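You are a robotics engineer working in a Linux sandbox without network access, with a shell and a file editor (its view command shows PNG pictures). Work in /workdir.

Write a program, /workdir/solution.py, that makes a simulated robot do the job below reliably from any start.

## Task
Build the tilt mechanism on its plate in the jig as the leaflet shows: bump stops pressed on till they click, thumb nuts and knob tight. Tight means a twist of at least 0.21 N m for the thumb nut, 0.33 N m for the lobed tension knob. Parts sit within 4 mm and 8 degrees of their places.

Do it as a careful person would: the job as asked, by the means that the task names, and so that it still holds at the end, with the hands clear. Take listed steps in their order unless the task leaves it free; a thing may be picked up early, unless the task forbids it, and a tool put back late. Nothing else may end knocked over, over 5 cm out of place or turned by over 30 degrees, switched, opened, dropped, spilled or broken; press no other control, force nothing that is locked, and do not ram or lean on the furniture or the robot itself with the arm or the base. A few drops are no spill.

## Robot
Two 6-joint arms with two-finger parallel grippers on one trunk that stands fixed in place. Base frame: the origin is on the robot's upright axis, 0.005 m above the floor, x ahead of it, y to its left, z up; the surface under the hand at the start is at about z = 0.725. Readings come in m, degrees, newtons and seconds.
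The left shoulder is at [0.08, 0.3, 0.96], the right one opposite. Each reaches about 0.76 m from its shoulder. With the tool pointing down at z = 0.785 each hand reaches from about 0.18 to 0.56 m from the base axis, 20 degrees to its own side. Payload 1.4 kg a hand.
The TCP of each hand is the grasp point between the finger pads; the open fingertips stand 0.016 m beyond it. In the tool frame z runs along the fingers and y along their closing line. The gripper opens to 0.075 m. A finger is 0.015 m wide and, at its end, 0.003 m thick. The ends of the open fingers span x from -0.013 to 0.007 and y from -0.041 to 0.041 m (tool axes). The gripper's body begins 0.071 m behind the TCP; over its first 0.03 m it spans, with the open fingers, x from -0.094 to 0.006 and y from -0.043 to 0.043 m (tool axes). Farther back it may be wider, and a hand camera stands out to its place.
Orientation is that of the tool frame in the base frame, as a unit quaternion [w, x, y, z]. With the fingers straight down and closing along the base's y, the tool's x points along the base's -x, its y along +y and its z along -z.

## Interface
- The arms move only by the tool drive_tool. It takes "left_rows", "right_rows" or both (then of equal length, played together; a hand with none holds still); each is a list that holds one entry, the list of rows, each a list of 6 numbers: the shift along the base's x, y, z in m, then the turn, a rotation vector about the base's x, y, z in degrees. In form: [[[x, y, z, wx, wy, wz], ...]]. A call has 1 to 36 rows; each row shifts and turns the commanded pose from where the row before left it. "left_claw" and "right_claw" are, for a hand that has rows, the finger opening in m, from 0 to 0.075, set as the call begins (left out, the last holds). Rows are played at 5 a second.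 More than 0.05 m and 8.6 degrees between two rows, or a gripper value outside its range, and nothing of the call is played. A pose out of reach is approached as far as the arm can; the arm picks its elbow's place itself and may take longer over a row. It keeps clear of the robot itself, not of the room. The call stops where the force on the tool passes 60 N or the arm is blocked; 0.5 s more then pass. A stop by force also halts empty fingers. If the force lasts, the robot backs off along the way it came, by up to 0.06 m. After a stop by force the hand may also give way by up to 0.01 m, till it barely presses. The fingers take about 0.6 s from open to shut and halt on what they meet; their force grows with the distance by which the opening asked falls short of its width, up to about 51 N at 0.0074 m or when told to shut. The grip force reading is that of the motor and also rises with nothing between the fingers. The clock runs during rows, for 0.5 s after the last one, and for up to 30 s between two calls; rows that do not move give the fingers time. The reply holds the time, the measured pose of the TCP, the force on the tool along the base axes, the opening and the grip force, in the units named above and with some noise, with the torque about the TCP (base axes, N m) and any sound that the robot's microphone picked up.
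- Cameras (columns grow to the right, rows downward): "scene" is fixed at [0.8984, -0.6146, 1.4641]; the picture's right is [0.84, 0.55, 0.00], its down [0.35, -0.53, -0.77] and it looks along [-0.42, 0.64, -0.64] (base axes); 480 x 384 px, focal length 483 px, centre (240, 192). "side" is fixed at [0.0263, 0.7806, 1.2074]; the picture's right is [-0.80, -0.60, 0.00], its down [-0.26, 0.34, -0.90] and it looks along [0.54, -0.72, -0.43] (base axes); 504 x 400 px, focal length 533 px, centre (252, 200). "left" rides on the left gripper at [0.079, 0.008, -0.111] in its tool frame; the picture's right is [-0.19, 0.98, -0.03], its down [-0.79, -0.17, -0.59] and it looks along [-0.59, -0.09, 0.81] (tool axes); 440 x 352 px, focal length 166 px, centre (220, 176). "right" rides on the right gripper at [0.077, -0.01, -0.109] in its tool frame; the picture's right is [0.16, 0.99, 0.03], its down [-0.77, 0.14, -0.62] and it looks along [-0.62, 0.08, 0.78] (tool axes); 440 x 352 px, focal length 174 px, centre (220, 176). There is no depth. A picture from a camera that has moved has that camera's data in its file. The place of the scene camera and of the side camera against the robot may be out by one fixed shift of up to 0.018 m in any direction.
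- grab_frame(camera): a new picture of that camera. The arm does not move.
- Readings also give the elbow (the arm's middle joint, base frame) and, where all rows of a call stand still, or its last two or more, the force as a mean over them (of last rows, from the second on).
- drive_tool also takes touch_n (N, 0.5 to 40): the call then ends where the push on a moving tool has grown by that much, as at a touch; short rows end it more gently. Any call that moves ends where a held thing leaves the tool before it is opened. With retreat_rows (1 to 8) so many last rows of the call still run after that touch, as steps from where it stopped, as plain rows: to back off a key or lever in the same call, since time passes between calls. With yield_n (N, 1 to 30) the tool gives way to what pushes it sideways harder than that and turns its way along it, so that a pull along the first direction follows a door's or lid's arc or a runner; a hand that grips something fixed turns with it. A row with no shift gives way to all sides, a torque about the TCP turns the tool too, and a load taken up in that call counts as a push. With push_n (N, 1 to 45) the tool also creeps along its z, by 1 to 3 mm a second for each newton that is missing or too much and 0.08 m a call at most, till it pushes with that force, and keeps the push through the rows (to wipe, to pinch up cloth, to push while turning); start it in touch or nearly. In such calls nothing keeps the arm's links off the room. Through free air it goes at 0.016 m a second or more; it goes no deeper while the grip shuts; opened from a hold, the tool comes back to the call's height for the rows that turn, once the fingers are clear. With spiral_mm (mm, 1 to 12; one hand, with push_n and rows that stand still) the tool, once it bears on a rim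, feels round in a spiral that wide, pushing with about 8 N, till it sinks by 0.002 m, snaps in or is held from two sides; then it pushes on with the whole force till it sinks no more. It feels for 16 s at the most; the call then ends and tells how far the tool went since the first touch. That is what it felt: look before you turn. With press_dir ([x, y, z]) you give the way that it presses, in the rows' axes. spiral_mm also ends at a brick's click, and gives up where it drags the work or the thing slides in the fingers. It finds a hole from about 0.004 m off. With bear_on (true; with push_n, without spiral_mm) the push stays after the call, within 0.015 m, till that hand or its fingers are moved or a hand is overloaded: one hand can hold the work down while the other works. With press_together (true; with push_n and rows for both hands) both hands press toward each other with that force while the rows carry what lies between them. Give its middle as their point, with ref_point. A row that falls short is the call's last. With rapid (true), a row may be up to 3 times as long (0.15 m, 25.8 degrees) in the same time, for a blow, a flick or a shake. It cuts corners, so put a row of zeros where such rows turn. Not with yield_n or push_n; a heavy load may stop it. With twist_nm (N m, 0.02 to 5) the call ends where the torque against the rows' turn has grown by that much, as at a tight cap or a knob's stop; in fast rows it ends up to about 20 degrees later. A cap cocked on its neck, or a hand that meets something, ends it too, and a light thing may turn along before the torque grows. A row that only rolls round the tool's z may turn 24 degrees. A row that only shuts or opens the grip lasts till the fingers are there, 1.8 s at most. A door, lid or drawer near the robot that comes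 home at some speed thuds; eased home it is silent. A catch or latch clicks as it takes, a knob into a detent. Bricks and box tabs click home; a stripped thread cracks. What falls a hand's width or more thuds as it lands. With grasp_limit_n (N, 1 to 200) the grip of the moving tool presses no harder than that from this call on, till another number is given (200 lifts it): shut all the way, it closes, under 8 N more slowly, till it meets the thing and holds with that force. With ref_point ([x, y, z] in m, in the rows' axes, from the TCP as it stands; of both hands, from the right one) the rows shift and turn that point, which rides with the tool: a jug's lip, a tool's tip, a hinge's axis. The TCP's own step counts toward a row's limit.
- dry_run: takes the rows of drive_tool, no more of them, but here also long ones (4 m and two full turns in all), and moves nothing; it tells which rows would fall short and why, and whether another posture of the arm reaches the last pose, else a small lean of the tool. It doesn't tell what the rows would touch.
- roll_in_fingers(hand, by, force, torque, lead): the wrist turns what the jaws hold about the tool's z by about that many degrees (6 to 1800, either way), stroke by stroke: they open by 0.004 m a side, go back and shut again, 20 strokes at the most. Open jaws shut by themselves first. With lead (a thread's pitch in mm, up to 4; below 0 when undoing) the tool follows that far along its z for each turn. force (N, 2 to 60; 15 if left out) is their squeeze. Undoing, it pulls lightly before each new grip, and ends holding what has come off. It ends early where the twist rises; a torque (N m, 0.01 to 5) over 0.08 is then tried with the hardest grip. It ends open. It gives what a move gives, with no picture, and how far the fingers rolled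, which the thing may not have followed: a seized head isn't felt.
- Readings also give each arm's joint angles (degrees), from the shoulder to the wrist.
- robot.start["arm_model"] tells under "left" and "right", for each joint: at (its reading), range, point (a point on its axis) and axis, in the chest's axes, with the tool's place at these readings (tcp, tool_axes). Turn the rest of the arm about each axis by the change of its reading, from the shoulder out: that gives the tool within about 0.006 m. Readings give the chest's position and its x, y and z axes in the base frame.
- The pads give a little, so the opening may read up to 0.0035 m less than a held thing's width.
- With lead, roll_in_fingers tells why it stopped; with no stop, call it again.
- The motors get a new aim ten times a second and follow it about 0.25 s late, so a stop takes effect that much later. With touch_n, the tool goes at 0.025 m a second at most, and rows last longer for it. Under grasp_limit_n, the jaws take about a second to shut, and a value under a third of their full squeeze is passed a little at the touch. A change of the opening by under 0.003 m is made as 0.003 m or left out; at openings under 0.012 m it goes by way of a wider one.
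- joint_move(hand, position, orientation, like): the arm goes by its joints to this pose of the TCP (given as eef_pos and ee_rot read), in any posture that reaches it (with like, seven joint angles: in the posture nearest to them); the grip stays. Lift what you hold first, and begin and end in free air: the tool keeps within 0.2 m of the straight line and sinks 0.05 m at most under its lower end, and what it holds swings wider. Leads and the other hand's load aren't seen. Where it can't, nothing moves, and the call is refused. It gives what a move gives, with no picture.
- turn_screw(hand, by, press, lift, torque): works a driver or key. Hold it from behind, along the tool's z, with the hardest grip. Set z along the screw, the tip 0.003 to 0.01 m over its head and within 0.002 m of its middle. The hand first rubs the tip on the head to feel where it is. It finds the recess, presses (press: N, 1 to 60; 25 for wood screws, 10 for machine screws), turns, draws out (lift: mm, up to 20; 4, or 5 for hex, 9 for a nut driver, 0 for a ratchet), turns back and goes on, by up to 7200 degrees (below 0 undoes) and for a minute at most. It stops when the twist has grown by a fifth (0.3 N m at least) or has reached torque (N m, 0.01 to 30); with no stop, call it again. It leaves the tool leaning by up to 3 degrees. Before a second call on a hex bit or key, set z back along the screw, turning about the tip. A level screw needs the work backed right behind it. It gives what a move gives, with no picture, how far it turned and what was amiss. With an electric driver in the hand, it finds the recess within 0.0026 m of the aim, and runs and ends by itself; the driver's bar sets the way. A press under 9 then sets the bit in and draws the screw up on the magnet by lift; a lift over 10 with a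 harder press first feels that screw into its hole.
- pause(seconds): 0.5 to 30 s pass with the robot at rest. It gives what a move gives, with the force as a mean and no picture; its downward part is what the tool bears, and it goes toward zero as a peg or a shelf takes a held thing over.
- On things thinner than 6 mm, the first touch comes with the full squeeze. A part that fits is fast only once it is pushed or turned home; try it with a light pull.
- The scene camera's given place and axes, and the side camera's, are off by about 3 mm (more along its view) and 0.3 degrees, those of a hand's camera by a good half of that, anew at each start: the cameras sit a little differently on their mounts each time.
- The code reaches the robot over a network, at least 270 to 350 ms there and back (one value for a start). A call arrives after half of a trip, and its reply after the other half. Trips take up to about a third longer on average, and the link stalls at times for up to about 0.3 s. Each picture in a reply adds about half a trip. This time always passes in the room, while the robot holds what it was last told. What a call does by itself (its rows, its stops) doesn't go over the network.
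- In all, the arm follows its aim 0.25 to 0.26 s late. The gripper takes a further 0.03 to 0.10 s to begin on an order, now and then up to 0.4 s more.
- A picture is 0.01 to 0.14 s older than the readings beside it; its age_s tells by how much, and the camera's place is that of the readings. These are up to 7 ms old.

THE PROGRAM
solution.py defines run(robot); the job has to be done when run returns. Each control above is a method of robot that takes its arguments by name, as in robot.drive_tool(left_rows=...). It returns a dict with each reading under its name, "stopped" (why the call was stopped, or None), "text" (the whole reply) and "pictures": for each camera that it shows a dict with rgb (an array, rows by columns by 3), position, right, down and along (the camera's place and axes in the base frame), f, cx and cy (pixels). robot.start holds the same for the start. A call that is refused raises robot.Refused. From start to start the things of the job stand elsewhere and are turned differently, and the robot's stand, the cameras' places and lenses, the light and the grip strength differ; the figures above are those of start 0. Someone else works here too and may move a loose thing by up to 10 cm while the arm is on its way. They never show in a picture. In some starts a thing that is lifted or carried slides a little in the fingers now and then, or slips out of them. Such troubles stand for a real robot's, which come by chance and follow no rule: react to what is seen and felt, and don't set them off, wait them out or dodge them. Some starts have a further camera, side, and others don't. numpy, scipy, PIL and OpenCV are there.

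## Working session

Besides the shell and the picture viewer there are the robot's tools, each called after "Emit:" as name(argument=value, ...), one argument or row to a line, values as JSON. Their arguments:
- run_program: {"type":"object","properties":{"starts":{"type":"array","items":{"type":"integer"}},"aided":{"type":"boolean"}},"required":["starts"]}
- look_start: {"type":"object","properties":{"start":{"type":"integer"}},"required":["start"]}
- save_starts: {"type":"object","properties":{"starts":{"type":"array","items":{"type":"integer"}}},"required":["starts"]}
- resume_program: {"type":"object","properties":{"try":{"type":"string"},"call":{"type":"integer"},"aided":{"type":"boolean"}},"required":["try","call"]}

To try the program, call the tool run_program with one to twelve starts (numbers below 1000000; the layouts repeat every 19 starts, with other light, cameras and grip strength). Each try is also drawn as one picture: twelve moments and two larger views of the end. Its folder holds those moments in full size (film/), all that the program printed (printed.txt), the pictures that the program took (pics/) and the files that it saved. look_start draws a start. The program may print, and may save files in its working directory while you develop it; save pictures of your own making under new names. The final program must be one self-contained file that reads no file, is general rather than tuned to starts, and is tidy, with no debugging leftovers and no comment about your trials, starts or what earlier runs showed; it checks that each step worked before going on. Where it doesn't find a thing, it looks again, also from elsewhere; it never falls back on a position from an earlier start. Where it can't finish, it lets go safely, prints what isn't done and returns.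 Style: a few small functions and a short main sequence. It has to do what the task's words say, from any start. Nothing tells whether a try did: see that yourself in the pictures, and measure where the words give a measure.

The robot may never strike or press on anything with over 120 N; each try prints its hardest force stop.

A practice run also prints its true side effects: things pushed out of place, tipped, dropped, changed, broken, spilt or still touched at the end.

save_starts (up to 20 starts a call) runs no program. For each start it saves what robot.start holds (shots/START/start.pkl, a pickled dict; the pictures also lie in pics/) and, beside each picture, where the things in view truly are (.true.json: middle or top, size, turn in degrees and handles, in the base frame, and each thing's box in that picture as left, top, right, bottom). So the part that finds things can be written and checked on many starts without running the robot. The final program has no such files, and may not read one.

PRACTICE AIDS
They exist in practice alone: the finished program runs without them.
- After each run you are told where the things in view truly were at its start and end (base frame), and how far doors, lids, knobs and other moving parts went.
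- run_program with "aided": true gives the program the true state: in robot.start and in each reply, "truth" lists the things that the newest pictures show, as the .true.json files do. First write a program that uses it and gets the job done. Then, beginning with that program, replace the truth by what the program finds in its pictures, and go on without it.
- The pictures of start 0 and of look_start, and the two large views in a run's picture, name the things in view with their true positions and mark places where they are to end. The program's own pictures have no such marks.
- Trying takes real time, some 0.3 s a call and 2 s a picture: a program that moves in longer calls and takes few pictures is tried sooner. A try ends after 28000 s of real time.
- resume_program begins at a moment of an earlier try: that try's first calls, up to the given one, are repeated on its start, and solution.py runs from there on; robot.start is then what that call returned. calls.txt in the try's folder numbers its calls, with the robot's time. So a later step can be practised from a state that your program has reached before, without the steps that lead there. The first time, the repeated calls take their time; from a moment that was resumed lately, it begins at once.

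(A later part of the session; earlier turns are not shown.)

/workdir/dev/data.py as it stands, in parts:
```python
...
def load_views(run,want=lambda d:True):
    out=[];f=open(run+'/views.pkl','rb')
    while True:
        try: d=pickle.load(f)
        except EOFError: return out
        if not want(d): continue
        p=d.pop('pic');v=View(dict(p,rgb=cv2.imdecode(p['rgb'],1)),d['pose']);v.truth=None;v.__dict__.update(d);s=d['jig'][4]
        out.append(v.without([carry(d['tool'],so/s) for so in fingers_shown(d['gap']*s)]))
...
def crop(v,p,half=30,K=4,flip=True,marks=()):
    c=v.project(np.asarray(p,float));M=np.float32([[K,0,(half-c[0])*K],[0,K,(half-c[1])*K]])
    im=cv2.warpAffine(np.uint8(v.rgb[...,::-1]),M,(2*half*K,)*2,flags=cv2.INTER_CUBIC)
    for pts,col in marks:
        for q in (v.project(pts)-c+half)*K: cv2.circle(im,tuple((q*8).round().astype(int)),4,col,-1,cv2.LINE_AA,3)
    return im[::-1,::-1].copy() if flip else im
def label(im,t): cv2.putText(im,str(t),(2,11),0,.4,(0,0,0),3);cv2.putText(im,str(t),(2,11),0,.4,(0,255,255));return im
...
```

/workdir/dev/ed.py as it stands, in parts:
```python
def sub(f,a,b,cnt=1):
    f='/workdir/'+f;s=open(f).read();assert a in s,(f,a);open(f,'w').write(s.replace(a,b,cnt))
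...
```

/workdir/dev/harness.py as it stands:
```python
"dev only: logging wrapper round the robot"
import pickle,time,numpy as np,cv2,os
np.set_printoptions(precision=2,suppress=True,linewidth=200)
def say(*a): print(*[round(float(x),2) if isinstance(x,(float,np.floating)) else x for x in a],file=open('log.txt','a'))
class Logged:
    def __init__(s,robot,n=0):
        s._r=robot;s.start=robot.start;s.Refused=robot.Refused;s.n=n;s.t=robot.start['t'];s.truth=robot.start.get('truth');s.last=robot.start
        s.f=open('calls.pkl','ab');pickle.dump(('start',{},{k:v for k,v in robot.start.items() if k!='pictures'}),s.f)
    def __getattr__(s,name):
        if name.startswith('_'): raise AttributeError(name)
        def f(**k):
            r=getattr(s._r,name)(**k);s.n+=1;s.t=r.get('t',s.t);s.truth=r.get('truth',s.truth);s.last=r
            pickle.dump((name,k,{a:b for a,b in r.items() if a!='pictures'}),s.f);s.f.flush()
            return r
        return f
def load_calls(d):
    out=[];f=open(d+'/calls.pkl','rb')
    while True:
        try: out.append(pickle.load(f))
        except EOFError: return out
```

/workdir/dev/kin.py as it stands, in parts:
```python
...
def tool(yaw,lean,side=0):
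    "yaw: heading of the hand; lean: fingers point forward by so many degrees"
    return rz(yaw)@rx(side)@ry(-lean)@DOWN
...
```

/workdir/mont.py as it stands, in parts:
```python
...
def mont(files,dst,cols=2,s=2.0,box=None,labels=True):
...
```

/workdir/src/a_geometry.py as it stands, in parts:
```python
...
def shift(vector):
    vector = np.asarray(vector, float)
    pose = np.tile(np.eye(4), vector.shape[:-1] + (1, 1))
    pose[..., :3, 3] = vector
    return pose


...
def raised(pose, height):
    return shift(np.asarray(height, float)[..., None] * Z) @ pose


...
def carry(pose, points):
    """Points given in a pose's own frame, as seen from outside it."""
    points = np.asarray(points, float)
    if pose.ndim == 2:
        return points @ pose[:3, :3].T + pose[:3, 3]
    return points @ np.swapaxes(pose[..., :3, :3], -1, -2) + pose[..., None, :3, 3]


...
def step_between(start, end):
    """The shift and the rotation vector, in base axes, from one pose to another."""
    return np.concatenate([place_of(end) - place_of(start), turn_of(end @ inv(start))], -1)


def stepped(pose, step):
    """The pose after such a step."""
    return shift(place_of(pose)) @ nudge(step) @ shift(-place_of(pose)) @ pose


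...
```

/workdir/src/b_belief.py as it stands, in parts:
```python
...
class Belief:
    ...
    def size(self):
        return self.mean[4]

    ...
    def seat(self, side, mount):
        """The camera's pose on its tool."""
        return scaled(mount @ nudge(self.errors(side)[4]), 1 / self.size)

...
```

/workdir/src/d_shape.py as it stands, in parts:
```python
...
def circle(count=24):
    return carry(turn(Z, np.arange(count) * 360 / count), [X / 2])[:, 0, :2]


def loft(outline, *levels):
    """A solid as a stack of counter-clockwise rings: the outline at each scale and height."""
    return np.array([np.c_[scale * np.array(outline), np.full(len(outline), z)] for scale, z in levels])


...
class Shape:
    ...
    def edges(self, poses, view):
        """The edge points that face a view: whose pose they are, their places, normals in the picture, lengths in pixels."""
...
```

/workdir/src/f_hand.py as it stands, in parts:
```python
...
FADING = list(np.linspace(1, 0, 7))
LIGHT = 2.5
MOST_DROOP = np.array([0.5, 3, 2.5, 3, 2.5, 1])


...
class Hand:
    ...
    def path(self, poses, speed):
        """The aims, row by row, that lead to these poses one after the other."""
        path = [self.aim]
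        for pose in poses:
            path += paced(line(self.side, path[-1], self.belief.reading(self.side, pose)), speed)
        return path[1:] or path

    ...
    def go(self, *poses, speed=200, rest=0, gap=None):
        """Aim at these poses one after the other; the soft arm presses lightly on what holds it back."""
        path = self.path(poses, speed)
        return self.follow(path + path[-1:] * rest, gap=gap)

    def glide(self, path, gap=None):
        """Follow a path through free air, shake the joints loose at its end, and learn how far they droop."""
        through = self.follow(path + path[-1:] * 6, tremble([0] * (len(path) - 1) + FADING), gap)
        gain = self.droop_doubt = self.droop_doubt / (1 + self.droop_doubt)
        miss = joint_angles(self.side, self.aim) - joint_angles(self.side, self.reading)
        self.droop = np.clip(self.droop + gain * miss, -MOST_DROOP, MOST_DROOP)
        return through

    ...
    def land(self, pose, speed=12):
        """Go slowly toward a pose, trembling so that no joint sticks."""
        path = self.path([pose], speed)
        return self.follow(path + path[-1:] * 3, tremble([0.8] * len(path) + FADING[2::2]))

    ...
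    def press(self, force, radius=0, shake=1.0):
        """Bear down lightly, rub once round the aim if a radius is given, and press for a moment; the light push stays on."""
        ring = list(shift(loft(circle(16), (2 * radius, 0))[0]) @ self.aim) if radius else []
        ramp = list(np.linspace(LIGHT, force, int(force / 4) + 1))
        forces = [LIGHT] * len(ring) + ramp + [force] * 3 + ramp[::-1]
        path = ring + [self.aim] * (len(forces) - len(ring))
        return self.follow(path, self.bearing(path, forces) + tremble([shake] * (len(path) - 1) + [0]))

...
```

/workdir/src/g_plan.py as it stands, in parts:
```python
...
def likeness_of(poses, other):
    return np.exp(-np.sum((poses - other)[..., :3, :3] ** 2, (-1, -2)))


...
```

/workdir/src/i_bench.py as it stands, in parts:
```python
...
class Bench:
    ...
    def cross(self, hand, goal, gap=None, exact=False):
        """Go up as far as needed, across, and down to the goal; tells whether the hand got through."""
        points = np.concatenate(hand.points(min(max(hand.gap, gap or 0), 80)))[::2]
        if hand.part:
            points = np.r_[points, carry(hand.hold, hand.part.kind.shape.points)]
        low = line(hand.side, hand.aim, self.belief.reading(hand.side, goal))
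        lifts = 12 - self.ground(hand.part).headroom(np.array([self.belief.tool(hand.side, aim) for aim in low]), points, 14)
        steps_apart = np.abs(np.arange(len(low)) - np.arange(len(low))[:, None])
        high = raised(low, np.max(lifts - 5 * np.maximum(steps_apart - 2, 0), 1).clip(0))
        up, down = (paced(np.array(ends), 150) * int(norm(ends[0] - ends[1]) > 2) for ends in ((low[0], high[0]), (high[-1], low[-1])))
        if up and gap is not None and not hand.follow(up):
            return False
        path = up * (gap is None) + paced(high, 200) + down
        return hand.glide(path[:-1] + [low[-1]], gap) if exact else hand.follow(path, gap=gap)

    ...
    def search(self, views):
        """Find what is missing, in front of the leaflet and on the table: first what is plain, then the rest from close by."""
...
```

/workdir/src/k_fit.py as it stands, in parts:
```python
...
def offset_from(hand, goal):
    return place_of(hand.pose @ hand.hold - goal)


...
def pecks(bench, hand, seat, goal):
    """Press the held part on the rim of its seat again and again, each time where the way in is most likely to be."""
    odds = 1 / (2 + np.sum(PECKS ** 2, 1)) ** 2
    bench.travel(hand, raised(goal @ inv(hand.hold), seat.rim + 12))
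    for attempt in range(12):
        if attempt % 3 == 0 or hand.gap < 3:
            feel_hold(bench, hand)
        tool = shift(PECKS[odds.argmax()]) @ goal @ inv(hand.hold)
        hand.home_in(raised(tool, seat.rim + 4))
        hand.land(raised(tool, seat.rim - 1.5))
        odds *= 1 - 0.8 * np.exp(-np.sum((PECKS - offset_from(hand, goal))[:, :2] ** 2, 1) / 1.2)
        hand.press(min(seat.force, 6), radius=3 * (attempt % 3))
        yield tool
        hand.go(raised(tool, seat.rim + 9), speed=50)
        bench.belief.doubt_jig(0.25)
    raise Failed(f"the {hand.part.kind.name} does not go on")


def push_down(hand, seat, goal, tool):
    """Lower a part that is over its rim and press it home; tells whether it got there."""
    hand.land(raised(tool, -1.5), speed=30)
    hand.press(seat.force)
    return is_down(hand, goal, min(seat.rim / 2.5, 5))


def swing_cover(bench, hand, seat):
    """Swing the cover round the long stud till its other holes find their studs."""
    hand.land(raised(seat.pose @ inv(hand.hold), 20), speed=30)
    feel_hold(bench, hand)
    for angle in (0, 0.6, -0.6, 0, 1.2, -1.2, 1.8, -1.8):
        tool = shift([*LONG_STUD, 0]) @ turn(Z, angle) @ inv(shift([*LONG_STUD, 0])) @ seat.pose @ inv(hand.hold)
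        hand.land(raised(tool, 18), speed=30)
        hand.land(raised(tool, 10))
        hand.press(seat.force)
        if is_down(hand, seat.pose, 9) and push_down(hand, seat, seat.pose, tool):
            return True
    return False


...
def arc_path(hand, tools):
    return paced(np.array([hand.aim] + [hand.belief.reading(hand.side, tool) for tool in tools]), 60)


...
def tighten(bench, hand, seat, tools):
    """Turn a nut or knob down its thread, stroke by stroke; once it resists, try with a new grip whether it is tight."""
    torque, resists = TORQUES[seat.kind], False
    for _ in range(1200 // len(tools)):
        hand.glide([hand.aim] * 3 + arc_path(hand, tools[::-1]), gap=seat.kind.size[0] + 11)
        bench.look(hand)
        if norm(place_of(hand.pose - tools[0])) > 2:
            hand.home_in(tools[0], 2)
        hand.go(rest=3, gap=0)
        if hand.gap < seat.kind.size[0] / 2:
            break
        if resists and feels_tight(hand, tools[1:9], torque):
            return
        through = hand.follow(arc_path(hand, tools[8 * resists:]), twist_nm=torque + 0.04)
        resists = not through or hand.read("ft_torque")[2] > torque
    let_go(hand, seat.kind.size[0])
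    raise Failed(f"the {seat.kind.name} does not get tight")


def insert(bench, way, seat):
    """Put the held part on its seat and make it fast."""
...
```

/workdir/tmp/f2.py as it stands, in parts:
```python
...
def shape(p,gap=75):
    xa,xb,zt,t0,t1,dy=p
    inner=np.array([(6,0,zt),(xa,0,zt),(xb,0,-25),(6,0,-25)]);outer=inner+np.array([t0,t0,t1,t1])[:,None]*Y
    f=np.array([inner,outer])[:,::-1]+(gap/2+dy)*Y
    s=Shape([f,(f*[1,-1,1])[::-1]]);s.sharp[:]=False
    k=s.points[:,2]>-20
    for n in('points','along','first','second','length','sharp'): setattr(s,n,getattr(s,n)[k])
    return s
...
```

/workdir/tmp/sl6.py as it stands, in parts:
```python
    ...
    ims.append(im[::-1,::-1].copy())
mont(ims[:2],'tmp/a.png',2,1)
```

```bash
cd /workdir; dev/lg 015_start2 600 1035 | grep -E "^ ?[0-9]+ [0-9]+ l " | tail -32 | cut -c1-230
```

```text
(no output)
```

```bash
cd /workdir; dev/lg 015_start2 300 1035 | grep -E " l (go|glide|cross|land|press|start|tigh)" | tail -24 | cut -c1-230
```

```text
 562 1282 l go 4r [28.3 88.4 60.4] err [0.2 0.3 -0.1 -0.1 0.3 -0.1] F [2 -1 -1] gap 20.5 Tz -0.03 
 563 1290 l tighten 34r [28.6 88.9 59.2] err [0.6 0.9 -0.8 0 -0.5 0] F [-3 3 0] gap 20.5 Tz 0.08 {'twist_nm': 0.25} 
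 565 1300 l glide 43r [27.7 88.1 60.4] err [-0.3 0.1 0.4 0 -0.1 -0.2] F [1 -1 -1] gap 32.3 Tz -0.02 
 567 1302 l go 4r [28.1 88.3 59.9] err [0.1 0.3 -0.6 -0.1 -0.2 -0.2] F [2 0 -1] gap 20.9 Tz 0.02 
 568 1310 l tighten 34r [28.2 88.5 59.4] err [0.2 0.5 -0.6 0.2 -0.6 0.4] F [2 -1 0] gap 20.9 Tz 0.00 {'twist_nm': 0.25} 
 570 1321 l glide 43r [27.3 87.8 58.9] err [-0.7 -0.2 -1.1 0.2 0.1 0.3] F [2 0 1] gap 32.9 Tz -0.05 
 572 1323 l go 4r [28 87.6 59.8] err [0.6 -0.1 -0.9 -0.2 0 -0.1] F [1 0 -0] gap 20.9 Tz 0.03 
 573 1331 l tighten 34r [29.7 88.9 59.1] err [1.7 0.9 -0.9 -0.1 -0.6 0.1] F [6 -5 0] gap 20.9 Tz 0.15 {'twist_nm': 0.25} 
 575 1341 l glide 43r [29.1 87.8 60.9] err [1.1 -0.2 0.9 -0.3 0 0] F [0 0 1] gap 32.9 Tz 0.00 
 577 1344 l go 4r [27.4 87.2 61.3] err [0.2 -0.5 0.7 -0.1 0.1 0] F [0 0 0] gap 20.5 Tz -0.04 
 578 1346 l tighten 34r [27.5 87.3 61.1] err [-0.5 -0.7 1.1 -0.1 -0.1 -147.3] F [0 -1 2] gap 20.3 Tz -0.05 {'twist_nm': 0.25} stopped in row 5 (left hand): the torque grew by the amount aske
 579 1350 l glide 62r [17.2 86.7 61] err [-10.8 -1.3 1 0.3 -4.8 2.6] F [6 0 -1] gap 32.5 Tz 0.08 
 581 1353 l glide 7r [19.6 86.4 62.5] err [-8.4 -1.6 2.5 -0.4 0.5 -1.4] F [4 1 1] gap 32.5 Tz 0.02 
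 582 1356 l glide 7r [19.6 86.1 62.2] err [-8.4 -1.9 2.2 -1 1.1 -1.3] F [3 -1 0] gap 32.5 Tz 0.00 
 583 1358 l glide 7r [19.8 85.4 61] err [-8.2 -2.6 1 -0.7 1.2 -0.6] F [3 -1 0] gap 32.3 Tz 0.03 
 584 1359 l go 4r [24.2 83.9 61] err [-3.6 -4 1 -0.7 0.3 -0.5] F [1 1 2] gap 20.5 Tz -0.05 
 585 1360 l go 1r [23.6 83.9 60.7] err [-4.4 -4.1 0.7 -0.3 0.6 1.3] F [-1 2 2] gap 20.5 Tz 0.26 
 586 1362 l go 1r [23.1 84 60.5] err [-4.9 -4 0.5 0.5 0.9 1.4] F [-5 3 2] gap 20.5 Tz 0.36 
 587 1363 l go 1r [22.5 84 60.4] err [-5.5 -4 0.4 0.9 0.9 2.2] F [-6 6 1] gap 20.5 Tz 0.42 
 588 1364 l go 1r [22 83.1 60.7] err [-0.5 -0.8 1.3 0.7 0.1 -0.2] F [1 3 2] gap 20.5 
 589 1365 l go 3r [16.7 83.4 59.8] err [-5.7 -0.5 0.4 1.5 0.6 -0.8] F [0 2 0] gap 30.5 
 590 1368 l land 9r [5.3 86.9 81.8] err [-17.2 3 -3.6 2.6 3.1 -1.2] F [-4 4 1] gap 30.5 
 591 1370 l go 1r [5.7 88.1 94.7] err [-16.8 4.1 -5.7 2.8 3.3 -1.1] F [1 0 -1] gap 46.5 
 593 1374 l cross 13r [-31.8 460.1 189.5] err [-24.5 6 -1 6.3 3.3 -1.1] F [0 -1 -3] gap 46.5 
```

```bash
cd /workdir; cat > tmp/q.py <<'E'
import sys;sys.path.insert(0,'/workdir/dev')
from data import *
C=load_calls('runs/015_start2')
for n in (578,579,580):
    name,k,r=C[n];print(n,name,[l for l in r['text'].split('\n') if not l.startswith(('right','chest','truth'))][:30] if name!='grab_frame' else '', len(k.get('left_rows',[[]])[0]))
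E
python3 tmp/q.py | cut -c1-1800; grep -h -o -E "(out of reach|fell short|falls short|stopped in row [0-9]+[^:]*: .{0,60})" runs/015_*/log.txt | sed -E 's/[0-9]+/N/g' | sort | uniq -c
```

```text
578 drive_tool ['t: 1346.5', 'left_eef_pos: [0.3921, 0.0666, 0.8133]', 'left_ee_rot: [0.013, -0.519, 0.855, -0.022]', 'left_force: [0.5, -1.1, 1.8]', 'left_ft_torque: [0.04, -0.05, -0.05]', 'left_gripper_width: 0.0202', 'left_grip_force: 55.0', 'left_joint angles: [28.9, 34.7, 0.0, 98.4, 43.9, 90.0, 91.4]', 'left_elbow: [0.2088, 0.218, 1.1772]', "left joints allow a turn about the tool's z of: [220.0, -20.0]", 'stopped in row 5 (left hand): the torque grew by the amount asked; the commanded pose is now the measured one'] 34
579 drive_tool ['t: 1350.4', 'left_eef_pos: [0.3818, 0.0623, 0.8151]', 'left_ee_rot: [0.045, -0.684, 0.727, -0.043]', 'left_force: [5.9, 0.3, -1.2]', 'left_ft_torque: [0.05, -0.14, 0.08]', 'left_gripper_width: 0.0324', 'left_grip_force: 1.0', 'left_joint angles: [32.5, 27.7, 0.0, 109.8, 36.5, 93.8, 118.9]', 'left_elbow: [0.18, 0.2231, 1.194]', 'left hand out of reach, approached as far as the arm can: row 15 (row 15: joint 6 at its end (1 is at the shoulder); short by 0.003 m and 9.0 degrees)', "left joints allow a turn about the tool's z of: [240.0, 0.0]"] 36
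580 grab_frame  0
      8 stopped in row N (left hand): the torque grew by the amount asked; the commanded pose is n
     17 stopped in row N (right hand): the torque grew by the amount asked; the commanded pose is n
```

```bash
cd /workdir; cat > tmp/q.py <<'E'
import sys,re,collections;sys.path.insert(0,'/workdir/dev')
from harness import *
import glob
cnt=collections.Counter();ex={}
for f in sorted(glob.glob('runs/*/calls.pkl')):
    try: C=load_calls(f[:-10])
    except Exception as e: continue
    for n,(name,k,r) in enumerate(C):
        for l in r.get('text','').split('\n'):
            if re.match(r'(left|right)_|chest|truth|t:|(left|right) joints allow|taken',l): continue
            key=re.sub(r'-?[0-9.]+','N',l);key=re.sub(r'(N, )+','',key)[:150];cnt[key]+=1;ex[key]=(f[5:-10],n)
for k,c in cnt.most_common(45): print(c,ex[k],k)
E
python3 tmp/q.py
```

```text
1173 ('012_start5', 702) every row is in reach
247 ('014_start7', 16) stops so far: the hardest at N N
119 ('012_start5', 698) right hand would fall short: row N (row N: the arm would meet the robot's body; short by N m and N degrees; no clear posture reaches the last pose fro
104 ('012_start4', 701) left hand would fall short: row N (row N: the arm would meet the robot's body; short by N m and N degrees; no clear posture reaches the last pose from
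70 ('015_start1', 816) left hand out of reach, approached as far as the arm can: row N (row N: the arm would meet the robot's body; short by N m and N degrees)
50 ('011_start7', 315) right hand out of reach, approached as far as the arm can: row N (row N: the arm would meet the robot's body; short by N m and N degrees)
25 ('015_start9', 387) heard: snap
17 ('015_start5', 955) stopped in row N (right hand): the torque grew by the amount asked; the commanded pose is now the measured one
8 ('015_start5', 712) stopped in row N (left hand): the torque grew by the amount asked; the commanded pose is now the measured one
6 ('011_start18', 235) the left tool went since the first touch: [N]
3 ('007_start3', 102) stopped in row N (left hand): the force on the tool changed by as much as was asked; the commanded pose now lies on the row's line, as far along as th
3 ('011_start18', 359) the right tool went since the first touch: [N]
3 ('012_start4', 409) left hand would fall short: row N (row N: the arm would meet the robot's body; short by N m and N degrees; another posture of the arm reaches the last
3 ('014_start7', 15) stopped in row N (left hand): the force on the tool passed its limit at N N (the readings are from after the stop); the commanded pose is now the meas
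2 ('015_start2', 579) left hand out of reach, approached as far as the arm can: row N (row N: joint N at its end (N is at the shoulder); short by N m and N degrees)
2 ('007_start1', 48) left hand out of reach, approached as far as the arm can: row N (row N: the arm would meet the other arm; short by N m and N degrees)
2 ('007_start1', 50) right hand out of reach, approached as far as the arm can: row N (row N: the arm would meet the other arm; short by N m and N degrees)
1 ('011_start10', 272) stopped in row N (left hand): the held thing left the tool; the commanded pose is now the measured one
1 ('011_start18', 235) stopped in row N (left hand): it sank and bears again, or is held from two sides; the commanded pose is now the measured one
1 ('012_start5', 87) right hand would fall short: row N (row N: the arm would meet the robot's body; short by N m and N degrees; another posture of the arm reaches the las
```

```bash
cd /workdir; cat > tmp/q.py <<'E'
import sys;sys.path.insert(0,'/workdir/dev')
from data import *
def P(r,s):
    w,x,y,z=r[s+'_ee_rot'];p=shift(1e3*np.array(r[s+'_eef_pos']));p[:3,:3]=Rotation.from_quat([x,y,z,w]).as_matrix();return p
for run in('015_start2','015_start1','011_start7','007_start1'):
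    C=load_calls('runs/'+run);cmd={s:P(C[0][2],s) for s in('left','right')};show=0;cnt=0
    for n,(name,k,r) in enumerate(C):
        if name!='drive_tool': continue
        for s in cmd:
            if s+'_rows' not in k: continue
            for row in k[s+'_rows'][0]: cmd[s]=stepped(cmd[s],np.array(row)*[1e3,1e3,1e3,1,1,1])
            if 'now the measured' in r['text']: cmd[s]=P(r,s)
            o='out of reach' in r['text']
            if o: show=3
            if show and cnt<9: show-=1;cnt+=1;print(run,n,s,'OUT' if o else '',step_between(cmd[s],P(r,s)).round(),r['text'].split('as far as the arm can:')[1][:70].split('\n')[0] if o else '',len(k[s+'_rows'][0]))
    print('end',[step_between(cmd[s],P([c for c in C if c[0]=='drive_tool'][-1][2],s)).round() for s in cmd])
E
python3 tmp/q.py | sed -E 's/ +/ /g'
```

```text
015_start2 579 left OUT [ -10. -7. -0. 11. -5. -115.] row 15 (row 15: joint 6 at its end (1 is at the shoulder); short by 0 36
015_start2 581 left [ -16. -11. 1. 0. -7. -116.] 7
015_start2 582 left [ -20. -13. 2. -0. -7. -117.] 7
end [array([ -31., -17., -1., -3., 16., -117.]), array([ 0., -0., -1., -0., -0., 1.])]
015_start1 392 left OUT [ 24. 35. -34. 5. 16. 13.] row 6 (row 6: the arm would meet the robot's body; short by 0.015 m a 9
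015_start1 394 left [ 23. 35. -34. 7. 14. 13.] 6
015_start1 396 left [ 23. 34. -34. -11. 12. 12.] 17
015_start1 816 left OUT [ 62. 37. -51. 6. 19. 17.] row 6 (row 6: the arm would meet the robot's body; short by 0.003 m a 8
015_start1 818 left [ 61. 36. -50. 11. 19. 14.] 8
015_start1 820 left [ 65. 6. -43. -9. 20. 16.] 7
end [array([ 61., 36., -53., -6., 19., 16.]), array([ 1., -1., -2., -0., 0., 0.])]
011_start7 66 left OUT [ 31. -30. 31. -11. -0. 16.] row 26 (row 26: the arm would meet the robot's body; short by 0.007 m 33
011_start7 68 left OUT [ 62. -59. 81. -23. 0. 33.] row 1 (row 1: the arm would meet the robot's body; short by 0.003 m a 8
011_start7 69 left OUT [ 92. -88. 131. -34. 0. 49.] row 1 (row 1: the arm would meet the robot's body; short by 0.003 m a 8
011_start7 70 left OUT [ 123. -117. 181. -45. 1. 66.] row 1 (row 1: the arm would meet the robot's body; short by 0.003 m a 8
011_start7 71 left OUT [ 153. -146. 230. -57. 1. 82.] row 1 (row 1: the arm would meet the robot's body; short by 0.004 m a 8
011_start7 72 left [ 154. -147. 232. -57. 1. 82.] 3
011_start7 73 left [ 154. -146. 231. -57. 1. 82.] 3
011_start7 239 right OUT [ 3. -0. -108. 0. -1. -0.] row 3 (row 3: the arm would meet the robot's body; short by 0.003 m a 3
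011_start7 241 right OUT [ 3. -1. -98. 0. -1. -0.] row 1 (row 1: the arm would meet the robot's body; short by 0.01 m an 1
end [array([ 154., -144., 234., 15., -30., 93.]), array([ 407., -117., 170., -1., 13., -2.])]
007_start1 44 left OUT [ 5. 3. 76. -1. -1. 18.] row 8 (row 8: the arm would meet the other arm; short by 0.0 m and 3. 11
007_start1 46 right OUT [-5. -8. -3. -1. 2. -1.] row 1 (row 1: the arm would meet the other arm; short by 0.005 m and 1
007_start1 48 left OUT [ 7. 6. 76. -2. -1. 65.] row 1 (row 1: the arm would meet the other arm; short by 0.001 m and 9
007_start1 50 right OUT [ -8. -12. -5. -1. 3. -1.] row 1 (row 1: the arm would meet the other arm; short by 0.006 m and 1
end [array([ 7., 6., 75., -2., -1., 65.]), array([ -8., -12., -5., -1., 3., -1.])]
```

```bash
cd /workdir; cat > dev/pk <<'E'
#!/usr/bin/env python3
"pecks per insert and worst fitted offsets: pk 015"
import sys,glob,re,collections
import numpy as np
S=collections.defaultdict(list);F=collections.defaultdict(list)
for d in sorted(glob.glob(f'/workdir/runs/{sys.argv[1]}_*')):
    k=None;st=d.split('start')[-1]
    for l in open(d+'/log.txt'):
        m=re.search(r'> insert .*Seat\(([a-z ]+) ',l)
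        if m: k=m[1];S[k].append([0,st+'@'+l.split()[0]])
        if k and re.search(r' [lr] land ',l) : land=True
        elif k and re.search(r' [lr] press[3-6]/',l) and land and S[k][-1][0]>=0 and prev2: S[k][-1][0]+=1;land=False
        else: land=False
        if not land: prev2=' glide ' in l
        m=re.search(r'FITTED Seat\(([a-z ]+) .*seen ([-0-9.]+) \[(.*)\]',l)
        if m: v=np.array(m[3].split(),float);F[m[1]].append((np.linalg.norm(v[:3]),np.linalg.norm(v[3:5]),float(m[2]),st+'@'+l.split()[0]))
for k in S: print(k,''.join(str(min(n,9)) for n,_ in S[k]),[w for n,w in S[k] if n>2],'| off:',['%.1f/%.0f s%.2f %s'%f for f in F[k] if f[0]>2.5 or f[1]>7])
E
chmod +x dev/pk; dev/pk 015; cat tmp/mk.log
```

```text
bump stop 954341111231 ['1@403', '1@496', '12@271', '12@324', '13@281', '9@347'] | off: ['3.1/10 s0.16 13@309', '3.1/6 s0.23 9@371']
saddle bush 4111121111 ['12@378'] | off: ['3.5/14 s0.53 12@417', '8.6/5 s0.57 12@441', '6.2/2 s0.60 13@354', '4.6/4 s0.53 13@376', '4.3/2 s0.59 2@284', '5.6/6 s0.51 2@313', '6.0/5 s0.58 5@298', '2.8/2 s0.70 9@416', '5.4/3 s0.50 9@440']
pivot pin 11111 [] | off: ['4.1/5 s0.42 13@399', '2.7/10 s0.49 5@358']
small spring 11111 [] | off: ['1.6/8 s0.54 9@487']
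height lever rod 11111 [] | off: ['2.5/1 s0.64 13@442']
spacer sleeve 11231141111111111111211112111316111 ['12@618', '13@516', '5@439', '5@495'] | off: ['2.8/1 s0.48 12@588', '2.8/3 s0.43 34@243', '3.1/4 s0.45 35@417', '2.7/2 s0.33 36@340', '4.2/1 s0.51 5@543']
mechanism cover 11111111 [] | off: []
thumb nut 11121112111121111112 [] | off: ['2.8/8 s0.50 5@647', '1.6/9 s0.56 5@724']
tension spring 11111412 ['35@594'] | off: ['2.7/4 s0.49 12@1093']
thrust disc 14145363 ['13@1160', '33@438', '34@422', '35@634', '36@494', '5@1007'] | off: ['2.4/21 s0.71 13@1194', '2.6/2 s0.48 2@938', '2.1/18 s0.73 34@457', '3.0/21 s0.45 35@660', '3.3/19 s0.72 36@543']
tension knob 11111299995 ['5@1061', '5@1189', '5@1318', '5@1456', '5@1597'] | off: ['2.4/7 s0.32 33@540', '3.3/6 s0.30 35@737']
```

```bash
cd /workdir; W=150 dev/lg 015_start36 484 543 "look|hold moved XX" | sed -E 's/F \[[^]]*\] //; s/err \[[^]]*\] //' | cut -c1-130
```

```text
 484 1102 < move_part True
 484 1102 FITTED Seat(tension spring [0 -32 38]) seen 0.39 [-0.8 0.9 -0.3 1.3 1.2 -2.1]
 484 1102 > fit Seat(thrust disc [0 -32 78])
 484 1102 > move_part disc[90 -234.7 10.2] t2 h-2 s1.60 Seat(thrust disc [0 -32 78])
 484 1102 < plan (Way(right c0.0 w32 at[90 -235 21] lean-0 hd-24 ->[0 -32 78] t0) True)
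 484 1102 > take Way(right c0.0 w32 at[90 -235 21] lean-0 hd-24 ->[0 -32 78] t0) disc[90 -234.7 10.2] t2 h-2 s1.60
 485 1109 r glide 30r [90.6 -235.1 61] gap 55.6 
 486 1109 < locate (0.80 [90.7 -235.8 6.4] t1.8)
 487 1113 r glide 10r [92.6 -235.1 29.4] gap 55.6 
 489 1116 r glide 7r [92.1 -236.4 20.8] gap 55.6 
 490 1118 r glide 7r [92.3 -236.4 22.1] gap 55.6 
 491 1120 r glide 7r [90.4 -235.6 20.5] gap 55.6 
 492 1122 r go 5r [90.6 -235.8 21.1] gap 28.6 
 493 1122 hold moved [-0.3 -0.1 0 0 0.9 0]
 494 1126 r glide 11r [89.4 -234.6 45.7] gap 28.6 part [89.5 -234.8 31.1] t0.5 
 494 1126 > insert Way(right c0.0 w32 at[90 -235 21] lean-0 hd-24 ->[0 -32 78] t0) Seat(thrust disc [0 -32 78])
 494 1126 > slide_on right Seat(thrust disc [0 -32 78]) [0 -32 78] t0.0
 495 1129 r glide 15r [-0.4 -33.5 125.2] gap 28.6 part [-0.4 -33.6 110.7] t0.2 
 496 1129 hold moved [0.3 0.1 0.6 0 -0.2 0]
 497 1132 r glide 7r [0.7 -32.8 119.7] gap 28.6 part [0.6 -32.5 104.6] t0.2 
 498 1134 r glide 7r [0.1 -32.9 118.2] gap 28.6 part [0 -32.7 103] t0.2 
 499 1137 r land 8r [-1 -31.4 112.4] gap 28.6 part [-1.1 -31.1 97.3] t0.4 
 500 1139 r press3/0 5r [0.6 -33.5 104.2] gap 28.6 part [0.5 -33.4 89] t0.3 
 500 1139 > push_down right Seat(thrust disc [0 -32 78]) [0 -32 78] t0.0 [0.1 -32.2 93.1] t179.1
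 501 1141 r land 9r [0.3 -31.2 101.2] gap 28.6 part [0.2 -30.9 86.1] t0.5 
 502 1143 r press3/0 5r [0.2 -31.7 100.8] gap 28.6 part [0.2 -31.3 85.7] t0.9 
 502 1143 < push_down False
 503 1145 r go 6r [-1 -31.7 119.7] gap 28.6 part [-1.3 -31.5 104.6] t0.4 
 504 1147 r glide 7r [1.2 -32.5 118.8] gap 28.6 part [1.1 -32.2 103.6] t0.2 
 505 1150 r glide 7r [-0.4 -31.2 119.1] gap 28.6 part [-0.4 -30.9 104] t0.3 
 506 1152 r glide 7r [0.4 -32.5 117.4] gap 28.6 part [0.3 -32.2 102.3] t0.2 
 507 1154 r land 8r [-1 -31.7 113] gap 28.6 part [-1.1 -31.5 97.9] t0.1 
 508 1159 r press3/3 21r [0.2 -33.4 104.5] gap 28.6 part [0 -33.3 89.4] t0.6 
 508 1159 > push_down right Seat(thrust disc [0 -32 78]) [0 -32 78] t0.0 [0.1 -32.2 93.1] t179.1
 509 1162 r land 9r [0.8 -31.8 101.3] gap 28.6 part [0.7 -31.3 86.2] t0.8 
 510 1164 r press3/0 5r [0.1 -31.5 100.9] gap 28.6 part [0 -31.1 85.8] t0.6 
 510 1164 < push_down False
 511 1166 r go 6r [-1 -32.9 119.9] gap 28.6 part [-1.3 -32.6 104.8] t0.7 
 512 1168 r glide 7r [-0.6 -32.8 116.8] gap 28.6 part [-0.7 -32.5 101.7] t0.2 
 513 1170 r glide 7r [-0.1 -32.6 117.1] gap 28.6 part [-0.4 -32.5 102] t0.3 
 514 1172 r glide 7r [1.4 -31.2 118.4] gap 28.6 part [1.3 -31 103.3] t0.2 
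 515 1175 r land 8r [-0.1 -31 113.3] gap 28.6 part [-0.2 -30.8 98.2] t0.3 
 516 1180 r press3/6 21r [0 -33.3 106.5] gap 28.6 part [-0.1 -33.2 91.4] t0.4 
 516 1180 > push_down right Seat(thrust disc [0 -32 78]) [0 -32 78] t0.0 [0.6 -32.2 93.1] t179.1
 517 1183 r land 9r [0 -30.7 101.5] gap 28.6 part [-0.1 -30.3 86.4] t0.5 
 518 1184 r press3/0 5r [1.2 -32.7 101.2] gap 28.6 part [1.1 -32.3 86.1] t0.5 
 518 1184 < push_down False
 519 1186 r go 6r [-1 -30.9 120.3] gap 28.6 part [-1.2 -30.7 105.2] t0.5 
 520 1186 hold moved [-0.1 -0.1 -0.5 0.1 -0.4 0]
 521 1189 r glide 7r [-1 -33.3 116.8] gap 28.6 part [-1.2 -33.2 102.1] t0.2 
 522 1191 r glide 7r [0.3 -32.2 119] gap 28.6 part [0.1 -32.1 104.4] t0.1 
 523 1194 r land 8r [1.7 -31.2 113.9] gap 28.6 part [1.6 -31 99.3] t0.4 
 524 1196 r press3/0 5r [3 -31.3 113.3] gap 28.6 part [3 -31.1 98.7] t0.8 
 525 1197 r go 3r [-0.4 -33.7 117.4] gap 28.6 part [-0.7 -33.6 102.8] t0.5 
 526 1199 r glide 7r [0.9 -33.2 118.5] gap 28.6 part [0.7 -33 103.8] t0.3 
 527 1202 r glide 7r [1.2 -31.8 118.7] gap 28.6 part [1 -31.7 104.1] t0.2 
 528 1204 r glide 7r [0 -33.7 115.4] gap 28.6 part [-0.2 -33.6 100.7] t0.1 
 529 1206 r land 8r [0.2 -32.6 110.7] gap 28.6 part [-0.1 -32.5 96.1] t0.1 
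 530 1211 r press3/3 21r [0.3 -33.6 105.2] gap 28.6 part [0 -33.7 90.6] t0.6 
 530 1211 > push_down right Seat(thrust disc [0 -32 78]) [0 -32 78] t0.0 [0.2 -32.6 92.6] t178.8
 531 1214 r land 9r [-0.1 -31.4 101.9] gap 28.6 part [-0.3 -31.2 87.3] t0.6 
 532 1216 r press3/0 5r [0.7 -32 101.5] gap 28.6 part [0.5 -31.7 86.9] t0.5 
 532 1216 < push_down False
 533 1218 r go 6r [0 -32 120.1] gap 28.6 part [-0.3 -31.8 105.4] t0.5 
 534 1220 r glide 7r [0.6 -32.2 117.1] gap 28.6 part [0.5 -32.1 102.5] t0.2 
 535 1222 r land 8r [0.7 -32 113.3] gap 28.6 part [0.5 -31.8 98.7] t0.1 
 536 1227 r press3/6 21r [0.6 -33.8 105.4] gap 28.6 part [0.3 -33.8 90.8] t0.5 
 536 1227 > push_down right Seat(thrust disc [0 -32 78]) [0 -32 78] t0.0 [0.7 -32.1 92.6] t178.8
 537 1230 r land 9r [0.5 -31.7 93.9] gap 28.6 part [0.3 -31.5 79.3] t0.3 
 538 1232 r press3/0 5r [0.1 -31.6 93.4] gap 28.6 part [-0.1 -31.4 78.8] t0.0 
 538 1232 < push_down True
 538 1232 > let_go right 32
 539 1233 r go 1r [-0.2 -31.3 93.7] gap 28.6 
 540 1234 r go 3r [0.2 -31.4 93.4] gap 40.1 
 541 1237 r land 9r [0.8 -32.8 118.4] gap 40.1 
 542 1238 r go 1r [0.6 -33.5 128.6] gap 55.6 
 543 1238 < move_part True
 543 1238 FITTED Seat(thrust disc [0 -32 78]) seen 0.72 [-0.2 0.6 3.2 -12.8 -13.9 -0.4]
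 543 1238 > fit Seat(tension knob [0 -32 86])
 543 1238 > move_part knob[150.6 -342.9 15.7] t3 h61 s0.77 Seat(tension knob [0 -32 86])
 543 1238 < plan (Way(right c0.5 w48 at[151 -343 28] lean-3 hd31 ->[0 -32 86] t0) True)
 543 1238 > take Way(right c0.5 w48 at[151 -343 28] lean-3 hd31 ->[0 -32 86] t0) knob[150.6 -342.9 15.7] t3 h61 s0.77
```

```bash
cd /workdir; cat > tmp/dk.py <<'E'
import sys;sys.path.insert(0,'/workdir/dev')
from data import *
ims=[]
for run in('36','35','33','13'):
    V=load_views('runs/015_start'+run,lambda d:d['part']=='thrust disc')
    for v in V[1:3]:
        pose=v.tool@v.hold
        ims.append(label(crop(v,carry(pose,[0,0,0]),45,4,marks=[(DISC.shape.edges(pose[None],v)[1],(0,0,255)),(LONG_STUD_SOLID[1],(0,255,0))]),f'{run} {v.n}'))
mont(ims,'tmp/a.png',4,1)
E
python3 tmp/dk.py
```

```text
(no output)
```

```bash
cd /workdir; cat > dev/pp <<'E'
#!/usr/bin/env python3
"part places through an insert: pp 015 12@618 ..."
import sys,re
for a in sys.argv[2:]:
    st,n=a.split('@');o=[];on=False
    for l in open(f'/workdir/runs/{sys.argv[1]}_start{st}/log.txt'):
        w=l.split()
        if w and w[0]==n and '> insert' in l: on=True;o.append(re.search(r'Way\((\w+)',l)[1]+' '+re.search(r'Seat\((.*)\)',l)[1])
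        if not on: continue
        m=re.search(r' [lr] (\S+) \d+r .*gap ([0-9.]+).* part \[(.*?)\] t([0-9.]+)',l)
        if m and m[1]!='glide':
            v=[float(x) for x in m[3].split()];o.append('\n ' if m[1]=='go' else f"{m[1].replace('press','p').replace('land','L')}({v[0]:.1f},{v[1]:.1f},{v[2]:.1f})")
        if 'hold moved' in l: o.append('H'+re.sub(' +',',',l.split('moved')[1].strip(' []\n')))
        if 'heard' in l: o.append(w[-1].upper())
        if '< move_part' in l: break
    print(a,' '.join(o))
E
chmod +x dev/pp; dev/pp 015 12@618 13@516 5@439 5@495 35@594 12@271 12@324 13@281 9@347 12@378
```

```text
12@618 left spacer sleeve [28. 88.  4.] H0.4,-0.3,0.2,0.1,1.1,0. L(28.6,86.7,47.1) p5/0(28.9,86.7,46.5) 
  L(28.3,89.5,45.3) p5/3(27.5,89.4,34.5) L(27.9,87.1,35.8) p5/0(27.6,86.7,35.9) 
  L(27.5,87.6,45.0) p5/6(28.6,89.3,38.3) L(27.5,87.3,3.0) p5/0(28.4,87.5,3.3)
13@516 left spacer sleeve [-28.  88.   4.] H-0.,0.2,-0.2,-0.2,0.5,-0. L(-25.8,87.6,47.7) p5/0(-25.3,87.7,47.7) 
  L(-28.3,89.1,44.7) p5/3(-28.6,90.0,38.5) L(-27.7,87.0,37.4) p5/0(-27.7,87.2,37.2) 
  L(-29.0,88.3,43.2) p5/6(-28.0,89.9,37.8) L(-27.6,87.1,37.6) p5/0(-27.7,87.0,37.4) 
  H-0.4,0.,0.3,-0.2,-0.8,0. L(-26.9,88.4,44.5) p5/0(-28.6,89.9,38.7) L(-27.5,88.1,3.9) p5/0(-27.5,88.1,3.8)
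5@439 right spacer sleeve [ 28. -80.   4.] H0.3,-0.,0.2,-0.1,0.6,-0. L(26.8,-79.8,46.9) p5/0(27.6,-80.7,46.1) 
  L(29.0,-78.2,46.6) p5/3(31.0,-80.4,46.3) 
  L(27.7,-79.7,46.9) p5/6(24.5,-81.4,37.2) L(26.7,-79.8,3.7) p5/0(25.4,-79.7,2.9)
5@495 left spacer sleeve [28. 88.  4.] H0.2,-0.2,2.,0.,0.4,0. L(26.9,88.3,46.1) p5/0(25.8,88.7,36.8) L(28.7,88.3,34.0) p5/0(28.5,88.4,33.2) 
  L(27.3,87.5,45.6) p5/3(25.8,89.3,36.5) L(28.6,88.5,33.5) p5/0(28.1,88.7,32.9) 
  L(28.4,88.8,44.2) p5/6(25.6,88.1,37.6) L(28.3,88.6,33.4) p5/0(28.1,88.2,32.8) 
  H-3.8,0.1,2.9,-0.1,0.5,-0. L(26.9,89.3,43.2) p5/0(25.2,89.4,41.4) L(30.4,88.2,39.4) p5/0(30.4,88.2,38.7) 
  L(28.8,85.7,46.4) p5/3(25.2,85.3,35.8) L(28.1,84.8,31.0) p5/0(27.9,84.9,30.3) 
  L(30.2,87.9,48.6) p5/6(25.6,86.1,36.3) L(27.5,85.4,3.1) p5/0(26.5,85.4,-1.6)
35@594 right tension spring [  0. -32.  38.] H-0.1,-0.,0.8,-0.2,-0.3,-0. L(1.4,-32.5,96.2) p3/0(-0.6,-34.7,89.9) L(1.4,-31.0,81.5) p3/0(1.4,-31.1,81.2) 
  L(0.6,-31.2,98.0) p3/3(0.0,-36.2,87.9) L(2.1,-30.7,81.2) p3/0(2.2,-30.8,80.8) 
  L(-0.2,-31.3,98.8) p3/6(-0.2,-34.9,89.3) L(2.0,-30.9,81.2) p3/0(1.9,-31.0,80.6) 
  H0.4,-0.,0.6,0.,0.7,0. L(-1.8,-32.7,96.8) p3/0(-0.8,-34.7,92.4) L(0.1,-31.3,36.8) p3/0(0.6,-33.2,34.8)
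12@271 right bump stop [ 30. -32.   4.] H3.8,0.,-1.9,-0.,-0.2,0. L(31.0,-31.3,14.7) p6/0(29.3,-33.2,14.9) p10/0(29.0,-32.5,14.0) 
  L(30.6,-30.9,15.2) p6/3(28.7,-33.2,14.2) p10/0(28.6,-34.3,14.3) 
  L(29.2,-32.1,15.2) p6/6(30.9,-35.6,13.4) p10/0(30.6,-35.7,13.4) 
  H-1.9,-0.,-0.3,-0.,1.2,-0. L(31.5,-33.2,15.3) p6/0(29.4,-34.4,14.0) p10/0(28.6,-33.9,5.8) L(29.7,-32.7,6.0) p10/0(28.7,-32.2,5.4) p15/0(28.8,-33.1,5.7) p22/0(28.9,-32.7,5.2) SNAP
12@324 left bump stop [-30. -32.   4.] H-0.2,-0.,0.2,0.,0.,-0. L(-29.3,-33.2,14.3) p6/0(-29.0,-32.7,13.8) p10/0(-29.7,-32.9,13.3) 
  L(-29.3,-33.9,14.9) p6/3(-30.7,-35.2,14.1) p10/0(-30.9,-33.0,13.5) 
  L(-29.8,-32.2,14.3) p6/6(-31.4,-31.3,5.9) L(-29.6,-32.3,5.2) p10/0(-29.8,-32.0,4.8) p15/0(-29.8,-31.4,4.9) p22/0(-29.4,-31.6,5.2) SNAP
13@281 right bump stop [ 30. -32.   4.] H0.,-0.,0.,-0.,-0.,0. L(31.5,-30.8,14.2) p6/0(31.9,-31.4,13.9) p10/0(30.8,-30.6,13.5) 
  L(31.6,-30.2,15.0) p6/3(34.5,-30.2,13.0) p10/0(33.9,-31.4,13.7) 
  L(31.5,-30.7,14.0) p6/6(35.5,-32.6,13.8) p10/0(34.2,-32.8,13.4) 
  H-0.1,0.,-0.7,-0.,-0.2,0. L(31.2,-31.7,14.7) p6/0(29.2,-33.1,5.7) L(29.7,-31.9,5.5) p10/0(29.6,-32.1,4.0) SNAP
9@347 left bump stop [ 30. -32.   4.] H-0.,0.,-0.,0.,-0.,0. L(31.8,-33.1,14.3) p6/0(31.1,-33.6,12.9) p10/0(31.1,-32.6,13.0) 
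  L(31.4,-32.0,12.9) p6/3(31.6,-34.2,13.4) p10/0(31.3,-33.5,12.8) 
  L(29.9,-32.1,12.1) p6/6(29.8,-32.3,3.5) SNAP L(30.8,-31.5,2.8) p10/0(30.2,-31.7,2.8)
12@378 left saddle bush [30.  4.  4.] H0.,-0.2,-0.8,0.,0.4,0. L(29.3,3.7,9.2) p6/0(28.8,3.9,8.4) p14/0(29.6,4.1,6.8) L(29.0,3.8,6.5) p14/0(29.1,3.5,6.5) 
  L(30.0,5.8,7.3) p6/3(29.5,4.8,7.2) L(29.5,4.6,6.7) p14/0(30.2,4.1,6.9) 
  L(30.3,5.6,9.0) p6/6(30.7,5.4,9.4) p14/0(30.0,4.2,9.5) 
  H-0.2,0.,1.1,-0.,-0.7,-0. L(31.5,2.8,12.1) p6/0(30.8,4.3,7.6) p14/0(31.4,4.2,5.9) L(30.4,2.8,5.6) p14/0(30.7,3.5,5.1)
```

```bash
cd /workdir; cat dev/ed.py; cat > tmp/e1.py <<'E'
import sys;sys.path.insert(0,'/workdir/dev')
from ed import *
sub('src/f_hand.py','''        """Bear down lightly, rub once round the aim if a radius is given, and press for a moment; the light push stays on."""
        ring = list(shift(loft(circle(16), (2 * radius, 0))[0]) @ self.aim) if radius else []
        ramp = list(np.linspace(LIGHT, force, int(force / 4) + 1))
        forces = [LIGHT] * len(ring) + ramp + [force] * 3 + ramp[::-1]
        path = ring + [self.aim] * (len(forces) - len(ring))
''','''        """Bear down lightly, rub to and fro over the aim if a radius is given, and press for a moment; the light push stays on."""
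        rub = list(shift(radius * ROSETTE) @ self.aim) if radius else []
        ramp = list(np.linspace(LIGHT, force, int(force / 4) + 1))
        forces = [LIGHT] * len(rub) + ramp + [force] * 3 + ramp[::-1]
        path = rub + [self.aim] * (len(forces) - len(rub))
''')
sub('src/f_hand.py','LIGHT = 2.5\n','''LIGHT = 2.5
ROSETTE = np.array([np.sin(5 * angle) * np.r_[np.cos(angle), np.sin(angle), 0] for angle in np.arange(1, 30) * np.pi / 30])
''')
sub('src/k_fit.py','radius=3 * (attempt % 3)','radius=(0, 3, 5)[attempt % 3]')
sub('src/k_fit.py','''def push_down(hand, seat, goal, tool):
    """Lower a part that is over its rim and press it home; tells whether it got there."""
    hand.land(raised(tool, -1.5), speed=30)
''','''def lower(hand, goal, tool, height):
    """Bring the held part down in stages to this height over its goal, rubbing it off any shoulder that it catches on."""
    for _ in range(6):
        stage = max(offset_from(hand, goal)[2] - 20, height)
        hand.land(raised(tool, stage), speed=30)
        if offset_from(hand, goal)[2] > stage + 6.5:
            hand.go(raised(tool, offset_from(hand, goal)[2] - 1), speed=50)
            hand.press(LIGHT, radius=4)
        elif stage == height:
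            return


def push_down(hand, seat, goal, tool):
    """Lower a part that is over its rim and press it home; tells whether it got there."""
    lower(hand, goal, tool, -1.5)
''')
sub('src/k_fit.py','''    hand.land(raised(seat.pose @ inv(hand.hold), 20), speed=30)
''','''    lower(hand, seat.pose, seat.pose @ inv(hand.hold), 20)
''')
sub('src/k_fit.py','''        hand.glide([hand.aim] * 3 + arc_path(hand, tools[::-1]), gap=seat.kind.size[0] + 11)
''','''        way_back = tools[likeness_of(tools, hand.pose).argmax()::-1]
        hand.glide([hand.aim] * 3 + arc_path(hand, way_back), gap=seat.kind.size[0] + 11)
''')
sub('src/i_bench.py','''        points = np.concatenate(hand.points(min(max(hand.gap, gap or 0), 80)))[::2]
''','''        gaps = np.unique(np.linspace(hand.gap, hand.gap if gap is None else min(gap, 80), 3).round())
        points = np.concatenate(sum(map(hand.points, gaps), []))[::2]
''')
E
python3 tmp/e1.py; cat tmp/mk.log; ls -la tmp/cands.pkl
```

```text
def sub(f,a,b,cnt=1):
    f='/workdir/'+f;s=open(f).read();assert a in s,(f,a);open(f,'w').write(s.replace(a,b,cnt))
def between(f,a,b,new):
    f='/workdir/'+f;s=open(f).read();i=s.index(a);j=s.index(b,i) if b else len(s);open(f,'w').write(s[:i]+new+s[j:])ls: cannot access 'tmp/cands.pkl': No such file or directory
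```

```bash
cd /workdir; grep -h -E "found knob" runs/015_start13/log.txt | cut -c1-100 | head -4; for s in 015_start{1,2,5,9,12,33,34,35,36} 013_start{0,3,4,7,10,18,21,25,27,30}; do echo $s $(grep -h -E "found knob" runs/$s/log.txt | cut -c12-100 | head -1); done; sleep 120; cat tmp/mk.log; ls -la tmp/cands.pkl
```

```text
  62   132   found knob[ 251.8 -264.4    2. ] t1 h3 s0.84
 117   246     found knob[ 252.  -264.     1.7] t1 h0 s0.85
 272   555   found knob[ 435.5 -325.3    3.7] t1 h20 s0.75
 608  1339    found knob[ 434.3 -325.1    3.7] t1 h35 s0.67
015_start1 found knob[ 153.6 -306.2 16.7] t1 h13 s0.89
015_start2 found knob[ 179.5 -267.5 16.7] t2 h6 s0.89
015_start5 found knob[ 222.6 -270.1 10. ] t89 h-178 s0.76
015_start9 found knob[ 155.5 -296.1 16.4] t2 h48 s0.89
015_start12 found knob[ 196.8 -250.5 5.9] t5 h-3 s0.88
015_start33 found knob[-103.9 -176.9 17.1] t0 h15 s0.87
015_start34 found knob[ -93.5 -180. 17.1] t1 h62 s0.86
015_start35 found knob[ 145.4 -346.3 16.8] t1 h25 s0.89
015_start36 found knob[ 150.6 -343.7 16.8] t1 h1 s0.90
013_start0 found knob[ 175.6 -254.5 16.2] t2 h37 s0.85
013_start3 found knob[ 80.7 -341.9 16.4] t0 h42 s0.90
013_start4 found knob[ 174.7 -243.8 16.5] t1 h44 s0.85
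013_start7 found knob[-106.5 -209.8 17.2] t0 h49 s0.83
013_start10 found knob[ 195.2 -285. 5.4] t7 h11 s0.83
013_start18 found knob[ 123.4 -323.5 16.9] t1 h44 s0.90
013_start21 found knob[ 179.7 -266.9 16.8] t1 h6 s0.86
013_start25 found knob[ -99.3 -258.8 17. ] t1 h11 s0.86
013_start27 found knob[ 94.3 -337.3 16.4] t2 h35 s0.89
013_start30 found knob[ 151.2 -325.1 17.1] t1 h35 s0.89ls: cannot access 'tmp/cands.pkl': No such file or directory
```

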